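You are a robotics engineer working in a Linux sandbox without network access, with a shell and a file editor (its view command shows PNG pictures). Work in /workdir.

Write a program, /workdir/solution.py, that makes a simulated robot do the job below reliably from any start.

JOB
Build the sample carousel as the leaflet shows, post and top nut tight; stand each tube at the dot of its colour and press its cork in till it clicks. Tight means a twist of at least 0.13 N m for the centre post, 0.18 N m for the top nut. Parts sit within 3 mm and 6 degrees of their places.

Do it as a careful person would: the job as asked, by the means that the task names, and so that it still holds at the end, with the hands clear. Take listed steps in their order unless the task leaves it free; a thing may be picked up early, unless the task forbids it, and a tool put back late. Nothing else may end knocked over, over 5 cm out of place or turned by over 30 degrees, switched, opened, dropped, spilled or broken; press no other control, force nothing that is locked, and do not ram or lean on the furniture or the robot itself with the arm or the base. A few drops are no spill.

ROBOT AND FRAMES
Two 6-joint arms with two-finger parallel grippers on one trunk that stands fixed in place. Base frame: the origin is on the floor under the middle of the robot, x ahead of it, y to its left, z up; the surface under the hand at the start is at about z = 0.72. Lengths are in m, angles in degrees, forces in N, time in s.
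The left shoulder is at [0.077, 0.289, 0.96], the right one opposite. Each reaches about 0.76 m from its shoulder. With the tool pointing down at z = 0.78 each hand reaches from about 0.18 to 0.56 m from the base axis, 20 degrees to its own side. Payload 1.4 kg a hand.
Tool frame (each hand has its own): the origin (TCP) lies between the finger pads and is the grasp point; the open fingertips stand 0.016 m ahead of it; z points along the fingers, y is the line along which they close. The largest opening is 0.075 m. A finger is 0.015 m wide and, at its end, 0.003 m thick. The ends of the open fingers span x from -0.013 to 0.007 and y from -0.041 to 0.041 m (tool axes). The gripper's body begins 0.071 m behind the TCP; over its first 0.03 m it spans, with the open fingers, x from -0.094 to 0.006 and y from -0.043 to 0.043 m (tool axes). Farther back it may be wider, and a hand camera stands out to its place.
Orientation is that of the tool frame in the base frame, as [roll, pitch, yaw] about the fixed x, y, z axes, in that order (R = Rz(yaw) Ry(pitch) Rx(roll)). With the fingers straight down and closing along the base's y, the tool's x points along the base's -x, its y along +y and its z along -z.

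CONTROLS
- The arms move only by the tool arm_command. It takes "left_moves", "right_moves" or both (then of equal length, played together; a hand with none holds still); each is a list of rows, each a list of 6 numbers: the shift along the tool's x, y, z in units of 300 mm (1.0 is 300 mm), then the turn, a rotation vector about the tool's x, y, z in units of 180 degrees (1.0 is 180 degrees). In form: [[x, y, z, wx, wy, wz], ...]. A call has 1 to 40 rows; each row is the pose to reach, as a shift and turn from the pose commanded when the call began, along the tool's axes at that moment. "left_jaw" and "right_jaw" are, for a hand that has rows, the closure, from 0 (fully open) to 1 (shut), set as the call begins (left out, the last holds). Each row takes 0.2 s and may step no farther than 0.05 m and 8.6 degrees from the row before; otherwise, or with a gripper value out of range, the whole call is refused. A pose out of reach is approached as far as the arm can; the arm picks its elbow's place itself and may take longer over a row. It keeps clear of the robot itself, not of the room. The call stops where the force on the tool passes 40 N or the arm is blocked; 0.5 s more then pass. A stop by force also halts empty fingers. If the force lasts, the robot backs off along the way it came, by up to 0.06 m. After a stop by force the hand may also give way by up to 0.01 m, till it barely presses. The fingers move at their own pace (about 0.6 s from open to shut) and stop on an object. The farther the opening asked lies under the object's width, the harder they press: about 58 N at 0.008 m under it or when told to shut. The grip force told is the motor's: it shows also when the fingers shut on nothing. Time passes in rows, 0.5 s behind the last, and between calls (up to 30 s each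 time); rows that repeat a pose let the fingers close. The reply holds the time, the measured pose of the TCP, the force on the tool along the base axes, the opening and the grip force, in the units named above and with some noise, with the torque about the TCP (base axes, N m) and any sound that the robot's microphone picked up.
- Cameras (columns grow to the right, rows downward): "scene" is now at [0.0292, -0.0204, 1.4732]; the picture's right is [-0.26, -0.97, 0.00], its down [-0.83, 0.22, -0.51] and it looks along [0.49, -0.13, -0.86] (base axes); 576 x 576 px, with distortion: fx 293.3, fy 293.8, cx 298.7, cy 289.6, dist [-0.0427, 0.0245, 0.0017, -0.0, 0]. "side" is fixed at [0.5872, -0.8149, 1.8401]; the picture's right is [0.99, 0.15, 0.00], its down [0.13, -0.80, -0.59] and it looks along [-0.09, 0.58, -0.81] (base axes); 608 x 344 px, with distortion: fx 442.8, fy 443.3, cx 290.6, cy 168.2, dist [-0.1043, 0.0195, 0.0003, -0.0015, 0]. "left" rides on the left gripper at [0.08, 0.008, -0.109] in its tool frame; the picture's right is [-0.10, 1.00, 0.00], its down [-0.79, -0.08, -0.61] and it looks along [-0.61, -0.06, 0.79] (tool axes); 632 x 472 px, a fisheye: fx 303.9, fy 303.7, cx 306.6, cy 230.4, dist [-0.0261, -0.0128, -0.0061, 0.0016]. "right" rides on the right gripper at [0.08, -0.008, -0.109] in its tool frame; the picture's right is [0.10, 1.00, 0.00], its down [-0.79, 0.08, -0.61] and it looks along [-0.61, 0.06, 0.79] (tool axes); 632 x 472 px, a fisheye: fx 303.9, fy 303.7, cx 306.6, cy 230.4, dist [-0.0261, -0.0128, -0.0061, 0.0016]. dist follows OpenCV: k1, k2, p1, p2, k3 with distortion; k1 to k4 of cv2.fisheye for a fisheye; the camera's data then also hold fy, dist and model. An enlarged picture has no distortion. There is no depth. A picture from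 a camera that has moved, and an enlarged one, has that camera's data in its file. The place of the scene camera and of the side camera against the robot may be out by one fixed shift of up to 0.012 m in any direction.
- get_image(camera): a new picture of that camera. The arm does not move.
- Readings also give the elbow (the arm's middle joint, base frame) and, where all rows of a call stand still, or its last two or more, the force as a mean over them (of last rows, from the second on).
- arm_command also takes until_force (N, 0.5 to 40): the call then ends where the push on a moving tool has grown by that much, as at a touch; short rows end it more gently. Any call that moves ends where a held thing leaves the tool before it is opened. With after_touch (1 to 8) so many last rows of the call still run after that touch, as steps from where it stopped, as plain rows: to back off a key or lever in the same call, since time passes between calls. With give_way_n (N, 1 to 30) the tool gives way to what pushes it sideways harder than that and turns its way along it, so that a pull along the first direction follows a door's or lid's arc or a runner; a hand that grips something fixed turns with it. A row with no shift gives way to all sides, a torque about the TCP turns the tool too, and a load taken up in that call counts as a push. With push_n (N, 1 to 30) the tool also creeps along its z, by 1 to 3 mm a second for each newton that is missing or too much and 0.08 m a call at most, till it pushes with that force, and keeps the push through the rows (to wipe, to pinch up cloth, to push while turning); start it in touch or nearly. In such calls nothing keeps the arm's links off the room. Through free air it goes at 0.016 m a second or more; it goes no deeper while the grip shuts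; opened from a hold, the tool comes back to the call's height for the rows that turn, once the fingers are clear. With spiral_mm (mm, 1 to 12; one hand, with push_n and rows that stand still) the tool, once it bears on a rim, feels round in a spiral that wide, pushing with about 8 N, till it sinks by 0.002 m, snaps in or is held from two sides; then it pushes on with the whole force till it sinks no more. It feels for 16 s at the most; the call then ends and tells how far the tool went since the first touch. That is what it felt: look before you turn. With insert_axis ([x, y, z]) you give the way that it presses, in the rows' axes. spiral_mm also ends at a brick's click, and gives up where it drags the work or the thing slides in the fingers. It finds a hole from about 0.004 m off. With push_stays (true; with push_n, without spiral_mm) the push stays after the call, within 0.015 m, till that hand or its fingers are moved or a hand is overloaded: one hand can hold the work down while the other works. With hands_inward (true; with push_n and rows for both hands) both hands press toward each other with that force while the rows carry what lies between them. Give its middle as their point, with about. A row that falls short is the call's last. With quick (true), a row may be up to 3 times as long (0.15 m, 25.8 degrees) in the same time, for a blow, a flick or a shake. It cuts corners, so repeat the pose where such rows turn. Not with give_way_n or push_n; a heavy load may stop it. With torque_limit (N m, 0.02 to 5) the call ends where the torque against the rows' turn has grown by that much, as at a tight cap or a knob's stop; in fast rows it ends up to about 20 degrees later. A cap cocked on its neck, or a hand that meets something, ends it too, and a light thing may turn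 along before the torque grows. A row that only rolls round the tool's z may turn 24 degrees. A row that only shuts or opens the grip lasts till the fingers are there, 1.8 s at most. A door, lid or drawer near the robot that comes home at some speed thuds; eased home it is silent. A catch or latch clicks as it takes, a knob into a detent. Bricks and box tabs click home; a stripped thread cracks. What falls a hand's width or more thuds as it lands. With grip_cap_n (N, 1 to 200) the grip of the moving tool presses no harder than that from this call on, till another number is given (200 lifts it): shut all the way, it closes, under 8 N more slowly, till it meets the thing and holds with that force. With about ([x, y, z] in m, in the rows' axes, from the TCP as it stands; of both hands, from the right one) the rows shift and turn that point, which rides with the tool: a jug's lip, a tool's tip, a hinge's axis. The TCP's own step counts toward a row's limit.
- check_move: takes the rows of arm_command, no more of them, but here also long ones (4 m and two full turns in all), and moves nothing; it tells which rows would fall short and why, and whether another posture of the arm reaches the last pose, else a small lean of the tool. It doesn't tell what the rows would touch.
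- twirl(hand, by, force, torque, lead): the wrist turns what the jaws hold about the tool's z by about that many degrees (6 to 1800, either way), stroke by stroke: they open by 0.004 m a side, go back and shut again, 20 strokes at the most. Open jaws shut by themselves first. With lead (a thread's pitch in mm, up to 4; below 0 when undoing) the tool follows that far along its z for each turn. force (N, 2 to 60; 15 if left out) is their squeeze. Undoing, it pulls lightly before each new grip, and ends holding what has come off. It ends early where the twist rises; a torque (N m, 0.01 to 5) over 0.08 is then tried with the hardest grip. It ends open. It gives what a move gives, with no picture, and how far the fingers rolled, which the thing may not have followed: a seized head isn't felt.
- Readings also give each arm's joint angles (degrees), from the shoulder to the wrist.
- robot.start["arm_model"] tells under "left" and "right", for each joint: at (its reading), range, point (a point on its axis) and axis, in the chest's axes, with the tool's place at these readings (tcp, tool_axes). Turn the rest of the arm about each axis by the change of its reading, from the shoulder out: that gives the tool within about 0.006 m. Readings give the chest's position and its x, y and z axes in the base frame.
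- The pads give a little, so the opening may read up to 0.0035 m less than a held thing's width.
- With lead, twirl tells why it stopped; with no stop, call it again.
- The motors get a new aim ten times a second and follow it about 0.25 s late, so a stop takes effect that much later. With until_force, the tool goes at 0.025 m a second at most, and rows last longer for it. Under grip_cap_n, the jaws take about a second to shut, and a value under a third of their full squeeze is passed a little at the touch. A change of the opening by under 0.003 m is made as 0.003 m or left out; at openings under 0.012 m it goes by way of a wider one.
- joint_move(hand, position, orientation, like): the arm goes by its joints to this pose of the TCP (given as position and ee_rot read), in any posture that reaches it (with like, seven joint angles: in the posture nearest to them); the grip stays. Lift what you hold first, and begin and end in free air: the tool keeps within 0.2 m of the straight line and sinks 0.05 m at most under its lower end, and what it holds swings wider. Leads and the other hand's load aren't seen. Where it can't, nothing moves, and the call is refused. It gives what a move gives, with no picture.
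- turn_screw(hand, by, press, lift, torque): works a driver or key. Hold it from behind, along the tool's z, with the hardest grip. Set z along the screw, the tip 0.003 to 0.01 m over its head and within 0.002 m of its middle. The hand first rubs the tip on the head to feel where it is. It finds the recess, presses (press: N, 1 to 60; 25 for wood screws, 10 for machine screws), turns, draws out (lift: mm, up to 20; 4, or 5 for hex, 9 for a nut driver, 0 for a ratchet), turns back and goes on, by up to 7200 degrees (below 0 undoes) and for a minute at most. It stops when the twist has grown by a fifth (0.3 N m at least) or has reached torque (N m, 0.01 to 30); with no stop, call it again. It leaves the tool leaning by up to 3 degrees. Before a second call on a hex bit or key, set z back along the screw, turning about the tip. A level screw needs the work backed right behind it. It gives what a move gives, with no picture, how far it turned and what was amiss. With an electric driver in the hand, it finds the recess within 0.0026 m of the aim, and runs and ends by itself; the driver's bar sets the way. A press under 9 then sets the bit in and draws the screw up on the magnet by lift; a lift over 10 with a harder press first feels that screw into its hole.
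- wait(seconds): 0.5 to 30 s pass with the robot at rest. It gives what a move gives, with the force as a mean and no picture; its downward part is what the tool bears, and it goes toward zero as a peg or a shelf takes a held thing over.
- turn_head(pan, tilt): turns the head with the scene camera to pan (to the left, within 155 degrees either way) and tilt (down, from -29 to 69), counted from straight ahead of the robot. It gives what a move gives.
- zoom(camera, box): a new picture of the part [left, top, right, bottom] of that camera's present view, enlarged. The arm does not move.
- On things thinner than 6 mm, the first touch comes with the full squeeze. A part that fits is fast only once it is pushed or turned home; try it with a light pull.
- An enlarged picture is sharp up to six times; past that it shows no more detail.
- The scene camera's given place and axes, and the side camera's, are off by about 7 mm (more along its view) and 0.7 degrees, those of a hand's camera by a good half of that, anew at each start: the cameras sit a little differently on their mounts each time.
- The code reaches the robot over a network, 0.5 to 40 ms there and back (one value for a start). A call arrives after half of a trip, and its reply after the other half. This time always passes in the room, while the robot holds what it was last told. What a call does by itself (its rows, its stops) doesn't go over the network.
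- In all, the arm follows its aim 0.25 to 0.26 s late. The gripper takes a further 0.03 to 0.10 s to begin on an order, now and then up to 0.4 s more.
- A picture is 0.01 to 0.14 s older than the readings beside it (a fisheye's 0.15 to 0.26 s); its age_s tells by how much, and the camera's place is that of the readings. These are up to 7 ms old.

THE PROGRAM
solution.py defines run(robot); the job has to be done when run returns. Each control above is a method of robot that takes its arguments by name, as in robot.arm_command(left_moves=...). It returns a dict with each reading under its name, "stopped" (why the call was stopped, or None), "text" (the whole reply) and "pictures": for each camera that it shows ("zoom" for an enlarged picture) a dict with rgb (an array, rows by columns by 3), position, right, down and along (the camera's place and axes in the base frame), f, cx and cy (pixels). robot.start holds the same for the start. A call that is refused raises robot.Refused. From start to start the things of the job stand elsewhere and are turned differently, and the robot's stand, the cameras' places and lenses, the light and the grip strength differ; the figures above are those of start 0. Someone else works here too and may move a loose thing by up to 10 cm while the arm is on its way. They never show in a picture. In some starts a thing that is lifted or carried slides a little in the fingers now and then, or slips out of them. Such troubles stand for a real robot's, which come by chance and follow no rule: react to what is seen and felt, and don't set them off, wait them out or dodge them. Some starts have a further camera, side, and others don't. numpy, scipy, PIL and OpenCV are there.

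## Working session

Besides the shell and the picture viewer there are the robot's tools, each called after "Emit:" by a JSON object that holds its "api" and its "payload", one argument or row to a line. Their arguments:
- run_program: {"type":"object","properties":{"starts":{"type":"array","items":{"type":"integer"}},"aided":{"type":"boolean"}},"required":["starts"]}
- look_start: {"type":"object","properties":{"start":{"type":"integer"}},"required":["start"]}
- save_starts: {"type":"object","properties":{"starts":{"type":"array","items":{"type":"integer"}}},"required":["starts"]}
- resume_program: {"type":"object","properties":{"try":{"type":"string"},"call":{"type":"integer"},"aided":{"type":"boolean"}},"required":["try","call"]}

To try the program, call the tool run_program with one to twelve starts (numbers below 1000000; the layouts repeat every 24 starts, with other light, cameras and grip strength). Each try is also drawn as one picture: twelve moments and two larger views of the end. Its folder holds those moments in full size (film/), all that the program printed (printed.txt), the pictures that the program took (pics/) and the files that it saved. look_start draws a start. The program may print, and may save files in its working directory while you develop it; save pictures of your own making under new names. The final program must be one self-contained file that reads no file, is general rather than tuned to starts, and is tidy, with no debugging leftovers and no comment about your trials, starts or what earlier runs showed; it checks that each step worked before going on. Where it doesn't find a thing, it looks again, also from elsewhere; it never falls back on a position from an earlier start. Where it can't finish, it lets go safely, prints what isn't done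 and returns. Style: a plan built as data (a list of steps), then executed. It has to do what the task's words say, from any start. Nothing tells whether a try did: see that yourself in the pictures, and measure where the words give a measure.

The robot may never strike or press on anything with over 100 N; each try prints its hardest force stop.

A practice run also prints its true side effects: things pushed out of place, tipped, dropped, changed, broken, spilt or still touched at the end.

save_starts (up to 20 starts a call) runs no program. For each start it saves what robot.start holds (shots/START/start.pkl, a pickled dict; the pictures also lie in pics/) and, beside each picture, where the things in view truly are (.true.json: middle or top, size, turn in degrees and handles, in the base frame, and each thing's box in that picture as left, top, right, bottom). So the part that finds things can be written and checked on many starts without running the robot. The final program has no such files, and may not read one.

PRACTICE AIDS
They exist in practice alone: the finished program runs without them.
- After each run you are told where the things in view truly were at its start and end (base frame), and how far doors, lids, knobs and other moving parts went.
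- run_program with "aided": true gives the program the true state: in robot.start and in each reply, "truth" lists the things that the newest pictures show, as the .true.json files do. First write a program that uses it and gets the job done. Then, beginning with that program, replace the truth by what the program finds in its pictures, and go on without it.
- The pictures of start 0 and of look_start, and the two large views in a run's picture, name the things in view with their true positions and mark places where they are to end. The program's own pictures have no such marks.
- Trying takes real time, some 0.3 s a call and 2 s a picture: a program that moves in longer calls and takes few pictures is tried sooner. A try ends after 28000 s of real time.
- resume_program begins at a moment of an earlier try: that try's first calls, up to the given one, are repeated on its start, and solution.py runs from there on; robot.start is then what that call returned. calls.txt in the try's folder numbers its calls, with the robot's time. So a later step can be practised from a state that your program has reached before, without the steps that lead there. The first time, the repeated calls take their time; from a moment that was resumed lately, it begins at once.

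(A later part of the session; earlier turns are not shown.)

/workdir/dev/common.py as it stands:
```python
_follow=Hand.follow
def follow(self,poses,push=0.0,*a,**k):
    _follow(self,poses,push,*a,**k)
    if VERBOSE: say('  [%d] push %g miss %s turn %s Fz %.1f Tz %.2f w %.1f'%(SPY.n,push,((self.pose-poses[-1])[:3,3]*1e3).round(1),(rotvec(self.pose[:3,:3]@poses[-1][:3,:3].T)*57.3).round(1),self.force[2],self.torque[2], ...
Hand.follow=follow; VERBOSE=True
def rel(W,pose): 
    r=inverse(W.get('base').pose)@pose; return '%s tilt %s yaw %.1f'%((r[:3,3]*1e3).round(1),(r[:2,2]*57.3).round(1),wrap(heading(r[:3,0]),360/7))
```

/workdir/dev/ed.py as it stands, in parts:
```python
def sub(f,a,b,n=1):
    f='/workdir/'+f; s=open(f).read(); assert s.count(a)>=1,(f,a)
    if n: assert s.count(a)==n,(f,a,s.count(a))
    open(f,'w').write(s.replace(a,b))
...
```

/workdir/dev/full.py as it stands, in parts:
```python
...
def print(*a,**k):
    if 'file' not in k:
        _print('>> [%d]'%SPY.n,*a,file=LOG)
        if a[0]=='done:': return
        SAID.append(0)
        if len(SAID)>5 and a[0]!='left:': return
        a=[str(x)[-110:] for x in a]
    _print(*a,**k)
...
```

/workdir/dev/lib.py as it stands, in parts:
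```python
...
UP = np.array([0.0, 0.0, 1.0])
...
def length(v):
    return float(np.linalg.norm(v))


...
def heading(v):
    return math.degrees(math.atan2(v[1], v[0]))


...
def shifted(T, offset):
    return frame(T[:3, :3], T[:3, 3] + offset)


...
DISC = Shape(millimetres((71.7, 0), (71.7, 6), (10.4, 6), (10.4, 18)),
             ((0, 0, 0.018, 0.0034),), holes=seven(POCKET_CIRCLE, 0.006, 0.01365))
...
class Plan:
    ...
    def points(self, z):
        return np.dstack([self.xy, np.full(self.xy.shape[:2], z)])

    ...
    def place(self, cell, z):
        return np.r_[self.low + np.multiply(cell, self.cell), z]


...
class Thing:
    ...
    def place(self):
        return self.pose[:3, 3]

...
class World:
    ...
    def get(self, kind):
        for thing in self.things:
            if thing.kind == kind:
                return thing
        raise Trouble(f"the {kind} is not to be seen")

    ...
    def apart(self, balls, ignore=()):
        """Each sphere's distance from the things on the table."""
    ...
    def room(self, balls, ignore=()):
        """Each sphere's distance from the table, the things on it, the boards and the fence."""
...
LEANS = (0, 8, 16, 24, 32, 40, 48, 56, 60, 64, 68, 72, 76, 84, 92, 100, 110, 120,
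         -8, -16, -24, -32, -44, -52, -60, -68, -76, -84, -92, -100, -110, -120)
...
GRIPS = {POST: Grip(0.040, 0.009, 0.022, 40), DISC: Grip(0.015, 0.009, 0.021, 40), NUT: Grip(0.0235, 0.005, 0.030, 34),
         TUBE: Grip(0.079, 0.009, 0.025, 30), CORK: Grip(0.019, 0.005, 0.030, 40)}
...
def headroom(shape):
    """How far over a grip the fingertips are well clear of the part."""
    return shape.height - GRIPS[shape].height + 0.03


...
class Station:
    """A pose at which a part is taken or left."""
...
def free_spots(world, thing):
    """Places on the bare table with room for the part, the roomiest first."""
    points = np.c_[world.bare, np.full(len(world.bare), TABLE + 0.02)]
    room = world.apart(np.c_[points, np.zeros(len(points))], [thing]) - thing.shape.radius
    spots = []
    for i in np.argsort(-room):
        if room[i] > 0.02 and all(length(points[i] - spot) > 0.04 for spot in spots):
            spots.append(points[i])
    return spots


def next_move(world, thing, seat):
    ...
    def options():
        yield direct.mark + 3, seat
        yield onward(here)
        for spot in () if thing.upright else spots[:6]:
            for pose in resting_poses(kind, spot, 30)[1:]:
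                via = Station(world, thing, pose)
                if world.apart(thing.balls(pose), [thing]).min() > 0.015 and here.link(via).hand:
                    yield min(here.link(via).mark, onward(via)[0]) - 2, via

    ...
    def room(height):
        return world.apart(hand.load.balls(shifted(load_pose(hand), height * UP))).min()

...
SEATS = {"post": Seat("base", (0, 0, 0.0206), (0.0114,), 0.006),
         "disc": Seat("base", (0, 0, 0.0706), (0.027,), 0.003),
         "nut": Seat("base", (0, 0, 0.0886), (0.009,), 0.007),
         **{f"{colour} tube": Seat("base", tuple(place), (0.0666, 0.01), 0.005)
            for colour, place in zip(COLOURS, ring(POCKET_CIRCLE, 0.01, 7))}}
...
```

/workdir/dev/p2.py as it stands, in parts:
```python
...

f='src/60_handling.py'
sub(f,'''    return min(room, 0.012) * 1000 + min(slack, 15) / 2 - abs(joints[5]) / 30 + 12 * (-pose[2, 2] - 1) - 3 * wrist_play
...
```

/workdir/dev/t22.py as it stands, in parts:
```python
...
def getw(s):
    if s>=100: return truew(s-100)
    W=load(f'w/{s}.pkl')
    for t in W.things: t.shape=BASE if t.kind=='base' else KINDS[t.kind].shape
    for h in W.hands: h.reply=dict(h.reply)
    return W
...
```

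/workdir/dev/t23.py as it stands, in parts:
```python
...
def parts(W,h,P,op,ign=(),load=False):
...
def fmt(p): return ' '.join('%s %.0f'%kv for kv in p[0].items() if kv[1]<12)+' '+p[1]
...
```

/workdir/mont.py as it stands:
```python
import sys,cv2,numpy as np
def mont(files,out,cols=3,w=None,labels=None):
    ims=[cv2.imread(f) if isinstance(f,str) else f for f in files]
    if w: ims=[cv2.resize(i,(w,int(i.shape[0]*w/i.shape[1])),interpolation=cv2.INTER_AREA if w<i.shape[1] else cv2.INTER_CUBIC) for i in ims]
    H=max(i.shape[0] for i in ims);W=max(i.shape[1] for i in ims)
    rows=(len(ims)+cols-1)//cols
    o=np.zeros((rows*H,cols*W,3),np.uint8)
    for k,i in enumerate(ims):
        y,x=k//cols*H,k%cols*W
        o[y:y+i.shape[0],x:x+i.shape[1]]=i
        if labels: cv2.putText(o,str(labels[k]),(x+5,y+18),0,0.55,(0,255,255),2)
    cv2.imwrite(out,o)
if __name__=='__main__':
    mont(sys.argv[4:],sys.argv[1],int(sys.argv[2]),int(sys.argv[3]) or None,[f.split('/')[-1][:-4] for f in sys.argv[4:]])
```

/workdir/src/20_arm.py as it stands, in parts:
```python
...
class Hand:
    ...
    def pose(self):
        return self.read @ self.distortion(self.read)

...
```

```bash
cd /workdir/dev; cat > t43.py <<'E'
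from t23 import *
for s in map(int,sys.argv[1:]):
  W=getw(s); t=W.get('disc'); p=W.get('post'); p.pose=SEATS['post'].pose(W); p.placed=True
  here=Station(W,t,t.pose); fin=Station(W,t,SEATS['disc'].pose(W),LEANS,.051)
  for h in W.hands:
    print(s,h.side,' '.join('%d:%.0f/%.0f'%(l,here.hold(h,l).mark,fin.hold(h,l).mark) for l in (-24,-16,-8,0,8,16,24)))
  print(len(free_spots(W,t)))
E
python3 t43.py 105 104 108 116; python3 t23.py 102:red_tube 115:purple_tube 100:blue_tube
```

```text
105 left -24:-inf/-inf -16:-inf/-inf -8:-inf/-inf 0:-inf/-inf 8:-inf/-inf 16:-inf/-inf 24:-inf/-inf
105 right -24:17/15 -16:17/16 -8:13/16 0:-inf/16 8:-inf/18 16:-inf/19 24:-inf/18
1
104 left -24:-inf/13 -16:-inf/13 -8:-inf/13 0:-inf/12 8:-inf/14 16:-inf/19 24:-inf/18
104 right -24:18/13 -16:18/13 -8:16/13 0:-inf/13 8:-inf/18 16:-inf/19 24:-inf/18
1
108 left -24:-inf/12 -16:-inf/12 -8:-inf/-inf 0:-inf/-inf 8:-inf/-inf 16:-inf/-inf 24:-inf/18
108 right -24:18/13 -16:18/13 -8:17/14 0:7/13 8:-inf/18 16:-inf/19 24:-inf/18
5
116 left -24:4/13 -16:-inf/13 -8:-inf/13 0:-inf/12 8:-inf/13 16:-inf/19 24:-inf/18
116 right -24:18/13 -16:18/13 -8:18/10 0:16/8 8:14/-inf 16:7/18 24:-inf/18
4
102:red_tube base [ 0.525 -0.05   0.72 ] red_tube [0.576 0.189 0.724] [0. 0. 1.]
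   left 64 120  dir 0 z 0.91 ball 26/28/26 j [ -1.  45. 103. -15.  40. -36.]
   left 60 120  dir 0 z 0.91 ball 26/28/26 j [  0.  45. 100.  -7.  43. -39.]
   left 68 120  dir 0 z 0.90 ball 26/15/26 j [ -2.  46. 105. -23.  37. -33.]
   left 56 120  dir 0 z 0.91 ball 26/28/26 j [  1.  45.  97.  -0.  46. -41.]
   left 40 140  dir 0 z 0.91 ball 26/53/26 j [  8.  42.  92.   9.  71. -24.]
   left 72 120  dir 0 z 0.90 ball 26/15/26 j [ -2.  48. 107. -32.  34. -29.]
115:purple_tube base [ 0.525 -0.05   0.72 ] purple_tube [0.55  0.378 0.72 ] [0. 0. 1.]
   left 48 0  dir 90 z 0.91 ball 26/71/23 j [  1.  43.  94.  16. 132.  53.]
   left 40 10  dir 90 z 0.91 ball 26/64/23 j [ -0.  48.  80.  37. 128.  67.]
   left 56 0  dir 90 z 0.91 ball 26/71/23 j [  4.  43. 100.   6. 139.  51.]
   left 60 0  dir 90 z 0.91 ball 26/71/23 j [  5.  43. 102.   1. 143.  49.]
   left 64 0  dir 90 z 0.79 ball 32/71/23 j [  6.  44. 105.  -6. 146.  47.]
   left 32 10  dir 90 z 0.91 ball 26/64/23 j [ -3.  50.  75.  43. 120.  66.]
100:blue_tube base [ 0.472 -0.131  0.72 ] blue_tube [ 0.646 -0.02   0.724] [0. 0. 1.]
   right 56 -120  dir -45 z 0.91 ball 23/38/23 j [ 28.  59.  72.  -6. 101.   7.]
   right 60 -120  dir -45 z 0.91 ball 23/38/23 j [ 28.  58.  77. -15. 101.   7.]
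   right 64 -120  dir -45 z 0.91 ball 23/38/23 j [ 28.  58.  82. -23. 102.   6.]
   left 64 -130  dir -45 z 0.91 ball 23/38/23 j [ 37.  68.  59.  -4. 127.  21.]
   left 60 -130  dir -45 z 0.96 ball 23/32/23 j [ 36.  65.  51.  12. 125.  23.]
   left 56 -140  dir -45 z 0.91 ball 23/38/23 j [ 34.  67.  56.   5. 113.  17.]
```

```bash
cd /workdir/dev; cat > t44.py <<'E'
from t23 import *
W=getw(105); t=W.get('disc'); p=W.get('post'); p.pose=SEATS['post'].pose(W); p.placed=True
for x in W.things: print(x.kind,x.place.round(3))
R=W.hands[1]
for dx in (0,.01,.02,.03,.04,.06):
  for dy in (-.02,0,.02,.04):
    P=shifted(t.pose,[dx,dy,0]); S=Station(W,t,P); room=W.apart(np.array([[*P[:2,3],.74,0]]),[t])[0]-.0717
    print(dx,dy,'room %.0f'%(room*1e3),' '.join('%d:%.0f'%(l,S.hold(R,l).mark) for l in (-8,0,8,16)))
for az in range(-140,-40,10):
    P=GRIPS[DISC].pose(t.pose,az-heading(t.pose[:3,0]),0)
    for Q in (P,shifted(P,headroom(DISC)*UP)): print(az,fmt(parts(W,R,Q,.032,[t])))
print(R.limits)
E
python3 t44.py
```

```text
base [ 0.442 -0.159  0.72 ]
disc [ 0.232 -0.363  0.72 ]
green tube [ 0.608 -0.014  0.724]
yellow tube [0.508 0.063 0.72 ]
red tube [0.648 0.017 0.724]
purple tube [0.533 0.142 0.72 ]
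orange tube [0.688 0.047 0.724]
blue tube [ 0.62  -0.091  0.72 ]
pink tube [0.554 0.016 0.724]
post [ 0.442 -0.159  0.741]
nut [ 0.32  -0.253  0.72 ]
cork [0.412 0.076 0.72 ]
cork [ 0.395 -0.014  0.72 ]
cork [0.334 0.003 0.72 ]
cork [ 0.354 -0.049  0.72 ]
cork [ 0.299 -0.077  0.72 ]
0 -0.02 room 70 -8:13 0:-inf 8:-inf 16:-inf
0 0 room 54 -8:13 0:-inf 8:-inf 16:-inf
0 0.02 room 39 -8:13 0:-inf 8:-inf 16:-inf
0 0.04 room 26 -8:13 0:-inf 8:-inf 16:-inf
0.01 -0.02 room 65 -8:15 0:12 8:9 16:-inf
0.01 0 room 48 -8:15 0:7 8:-inf 16:-inf
0.01 0.02 room 32 -8:16 0:7 8:-inf 16:-inf
0.01 0.04 room 18 -8:16 0:9 8:-inf 16:-inf
0.02 -0.02 room 60 -8:15 0:14 8:13 16:8
0.02 0 room 43 -8:16 0:14 8:11 16:6
0.02 0.02 room 26 -8:16 0:14 8:13 16:5
0.02 0.04 room 11 -8:17 0:14 8:11 16:4
0.03 -0.02 room 56 -8:15 0:14 8:12 16:12
0.03 0 room 38 -8:16 0:15 8:13 16:12
0.03 0.02 room 20 -8:17 0:15 8:15 16:11
0.03 0.04 room 4 -8:17 0:15 8:15 16:11
0.04 -0.02 room 52 -8:14 0:14 8:9 16:-inf
0.04 0 room 33 -8:16 0:15 8:14 16:14
0.04 0.02 room 15 -8:16 0:15 8:14 16:13
0.04 0.04 room -2 -8:17 0:15 8:15 16:12
0.06 -0.02 room 46 -8:13 0:13 8:-inf 16:-inf
0.06 0 room 27 -8:15 0:14 8:13 16:12
0.06 0.02 room 8 -8:16 0:15 8:15 16:16
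0.06 0.04 room -11 -8:17 0:16 8:17 16:16
-140 slack 6 floor 12 own -34 plate -34 dir -90 z 0.82 ball 26/28/5 j [-33.  11. 161.   8.  90. 107.]
-140 slack 7 own -34 plate -34 dir -90 z 0.85 ball 26/31/5 j [-33.   0. 159.  21.  90. 107.]
-130 slack 7 floor 12 own -34 plate -34 dir -45 z 0.91 ball 5/28/5 j [-34.  13. 159.   9.  90.  96.]
-130 slack 8 own -34 plate -34 dir -45 z 0.94 ball 5/31/5 j [-34.   2. 157.  21.  90.  96.]
-120 slack 8 floor 12 own -34 plate -34 dir -45 z 0.91 ball 5/28/5 j [-34.  14. 157.   9.  90.  86.]
-120 slack 9 own -34 plate -34 dir -45 z 0.94 ball 5/32/5 j [-34.   3. 155.  21.  90.  86.]
-110 slack 9 floor 12 own -34 plate -34 dir -45 z 0.91 ball 5/28/5 j [-34.  15. 155.  10.  90.  76.]
-110 slack 10 own -34 plate -34 dir -45 z 0.94 ball 5/32/5 j [-34.   5. 154.  22.  90.  76.]
-100 slack 10 floor 12 boards 8 own -31 plate -31 dir -45 z 0.91 ball 5/28/5 j [-33.  16. 154.  11.  90.  67.]
-100 slack 11 boards 8 own -31 plate -31 dir -45 z 0.94 ball 5/32/5 j [-33.   6. 152.  22.  90.  67.]
-90 slack 10 floor 12 boards 2 own -19 plate -19 dir -45 z 0.91 ball 5/56/5 j [-32.  17. 152.  11.  90.  58.]
-90 slack 11 boards 2 own -19 plate -19 dir -45 z 0.94 ball 5/32/5 j [-32.   8. 150.  22.  90.  58.]
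-80 slack 11 floor 12 boards -3 own -16 plate -16 dir -45 z 0.91 ball 5/18/5 j [-31.  18. 151.  12.  90.  49.]
-80 boards -3 own -16 plate -16 dir -45 z 0.94 ball 5/32/5 j [-31.   9. 149.  22.  90.  49.]
-70 slack 12 floor 12 fence 10 boards -6 own -11 plate -11 dir -45 z 0.91 ball 5/18/5 j [-29.  18. 149.  12.  90.  41.]
-70 fence 10 boards -6 own -11 plate -11 dir -45 z 0.94 ball 5/32/5 j [-29.  10. 148.  23.  90.  41.]
-60 floor 12 fence 7 boards -8 own -3 plate -3 dir -45 z 0.91 ball 5/18/5 j [-28.  19. 148.  13.  90.  32.]
-60 fence 7 boards -8 own -3 plate -3 dir -45 z 0.94 ball 5/18/5 j [-28.  10. 147.  23.  90.  32.]
-50 floor 12 fence 7 boards -9 own -5 plate -5 dir -45 z 0.91 ball 5/18/5 j [-26.  19. 147.  13.  90.  24.]
-50 fence 7 boards -9 own 6 plate 6 dir -45 z 0.94 ball 5/18/5 j [-26.  11. 146.  23.  90.  24.]
[[-148.      173.    ]
 [ -88.      118.    ]
 [  13.7608  175.    ]
 [ -88.       88.    ]
 [   2.      178.    ]
 [-118.      118.    ]]
```

View /workdir/shots/5/pics/000_scene.png

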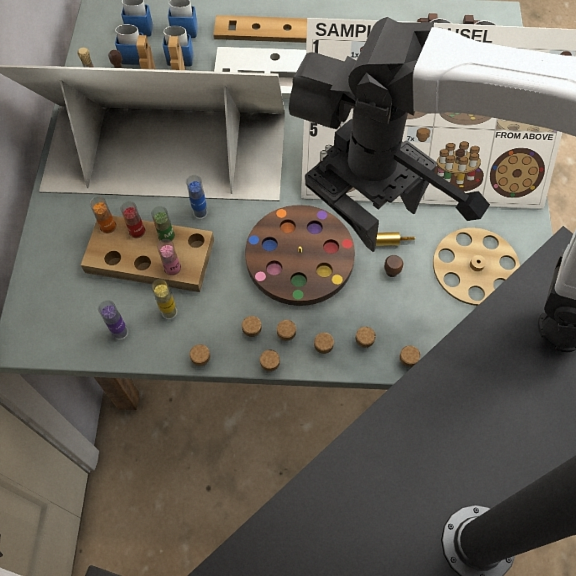

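```bash
cd /workdir; python3 mont.py v/all24.png 6 300 $(for i in $(seq 0 23); do echo shots/$i/pics/000_scene.png; done)
```

```text
(no output)
```

View /workdir/v/all24.png

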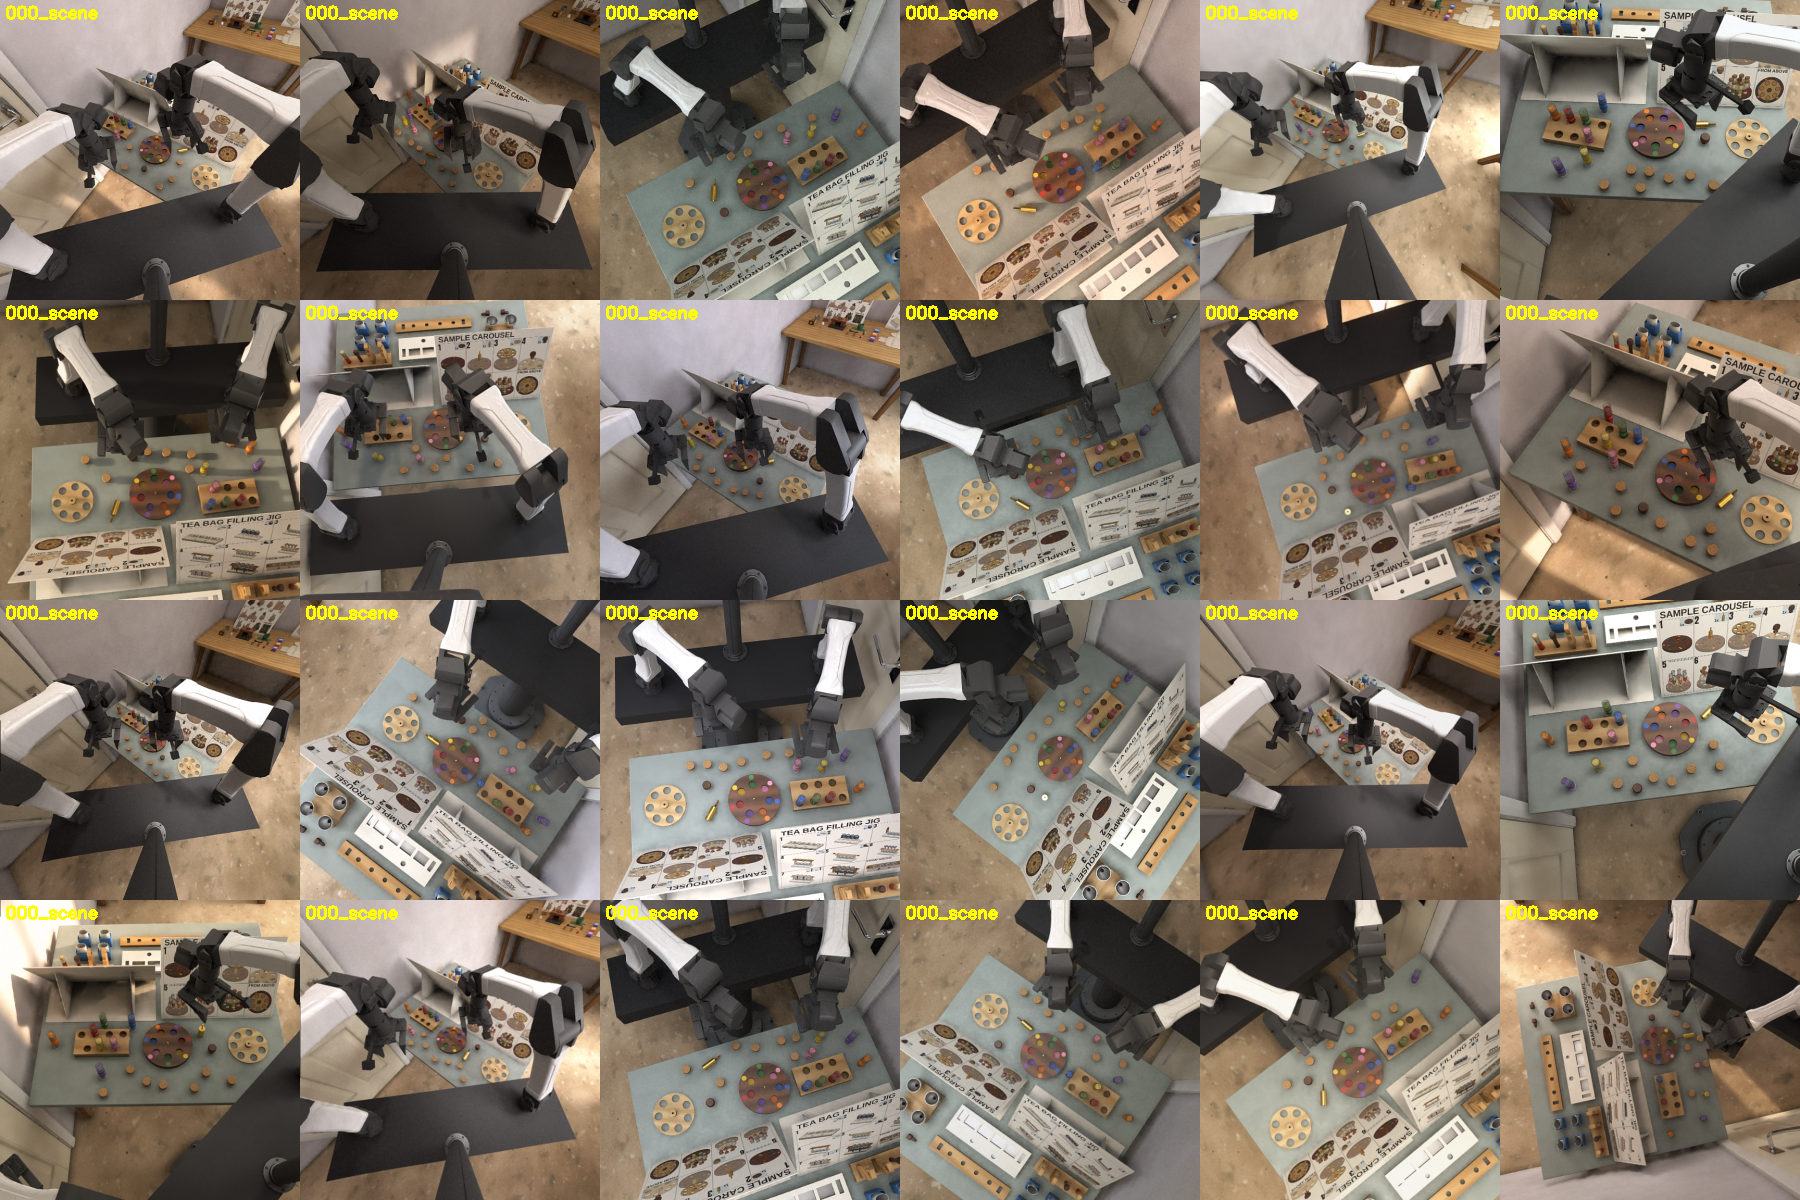

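```bash
cd /workdir; python3 - <<'E'
import sys; sys.path.insert(0,'dev')
from ed import *
sub('src/60_handling.py','if room[i] > 0.02 and all(length(points[i] - spot) > 0.04 for spot in spots):','if room[i] > 0.014 and all(length(points[i] - spot) > 0.03 for spot in spots):')
sub('src/60_handling.py','spots[:6]:','spots[:9]:')
E
python3 build.py dev/harness.py dev/common.py dev/full.py; cd dev; (WHY=1 timeout 560 python3 t22.py 105 104 100 106 107 108 > /tmp/a.txt 2>&1 &  FLIP=180 WHY=1 timeout 560 python3 t22.py 105 104 100 106 107 108 123 > /tmp/b.txt 2>&1; wait); cat /tmp/a.txt /tmp/b.txt | cut -c1-130; python3 -m pyflakes lib.py 2>/dev/null | head
```

```text
105 pos r-52:4>r0:15 [r8 200] dis r-16:17>r0:15 nut r0:15 [r8 200] pur r40:11 yel r24:14 pin l32:13 blu r40:10 gre l40:12 red r48:
104 pos r-92:8~l-52:8>l8:15 [l8 200] dis r-8:16>r0:11 nut r8:17 [l8 200] pin l16:15 pur l24:14 yel l24:14 blu l24:14 gre l32:13 re
100 pos r-110:8~l-44:10>r24:18 [r8 200] dis r0:14 nut r8:18 [r8 200] pur r56:10>r16:13 pin l32:13 yel l40:12 blu r40:4 gre r56:10>
106 pos r110:8~r60:7>r0:15 [l8 200] dis r8:16 nut r8:18 [r8 200] ora l24:13 pur l32:12 yel r16:15 pin l8:15 red l32:13 gre l32:13 
107 pos r-68:6~r-52:7>r0:15 [l8 200] dis r0:15 nut r8:18 [r8 200] yel l24:14 pur l32:13 pin l8:15 ora l24:12 gre l24:14 blu l24:14
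108 pos l-52:7>l24:18 [r8 200] dis r0:7 nut r8:17 [r8 200] pur l40:12 yel l24:14 pin l24:14 blu l40:12 gre l68:10>r16:15 ora l68:1
105 pos r72:12~l-44:10>r0:15 [r8 200] dis r-16:17>r0:15 nut r0:15 [r8 200] pur r40:11 yel r24:14 pin l32:13 blu r40:10 gre l40:12 
104 pos l-52:8>l8:15 [l8 200] dis r-8:16>r0:11 nut r8:17 [l8 200] pin l16:15 pur l24:14 yel l24:14 blu l24:14 gre l32:13 red l40:1
100 pos r72:8~r-52:9>r0:16 [r8 200] dis r0:14 nut r8:18 [r8 200] pur r48:11>r16:13 pin l32:13 yel l40:12 blu r40:4 gre r60:9>r16:1
106 pos r-44:9>r0:15 [l8 200] dis r8:16 nut r8:18 [r8 200] ora l24:13 pur l32:12 yel r16:15 pin l8:15 red l32:13 gre l32:13 blu l3
107 pos r-52:6>r0:15 [l8 200] dis r0:15 nut r8:18 [r8 200] yel l24:14 pur l32:13 pin l8:15 ora l24:12 gre l24:14 blu l24:14 red l3
108 pos r110:6~l-52:7>l24:18 [r8 200] dis r0:7 nut r8:17 [r8 200] pur l40:12 yel l24:14 pin l24:14 blu l40:12 gre l68:10>r16:15 or
123 pos l-44:10>l32:17 [r8 200] dis r8:16 nut r8:16 [r8 200] pin r24:14 yel l32:13 pur l68:11>r16:13 blu r32:13 gre r48:10>r16:15 
```

```bash
cd /workdir; (nohup sh -c 'for i in $(seq 1 480); do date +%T; free -m | sed -n 2p; ps -eo rss,comm --sort=-rss | head -14 | awk "{printf \"%d \", \$1/1024}"; echo; sleep 20; done' > /tmp/mem.log 2>&1 &) ; echo ok
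```

```text
ok
```

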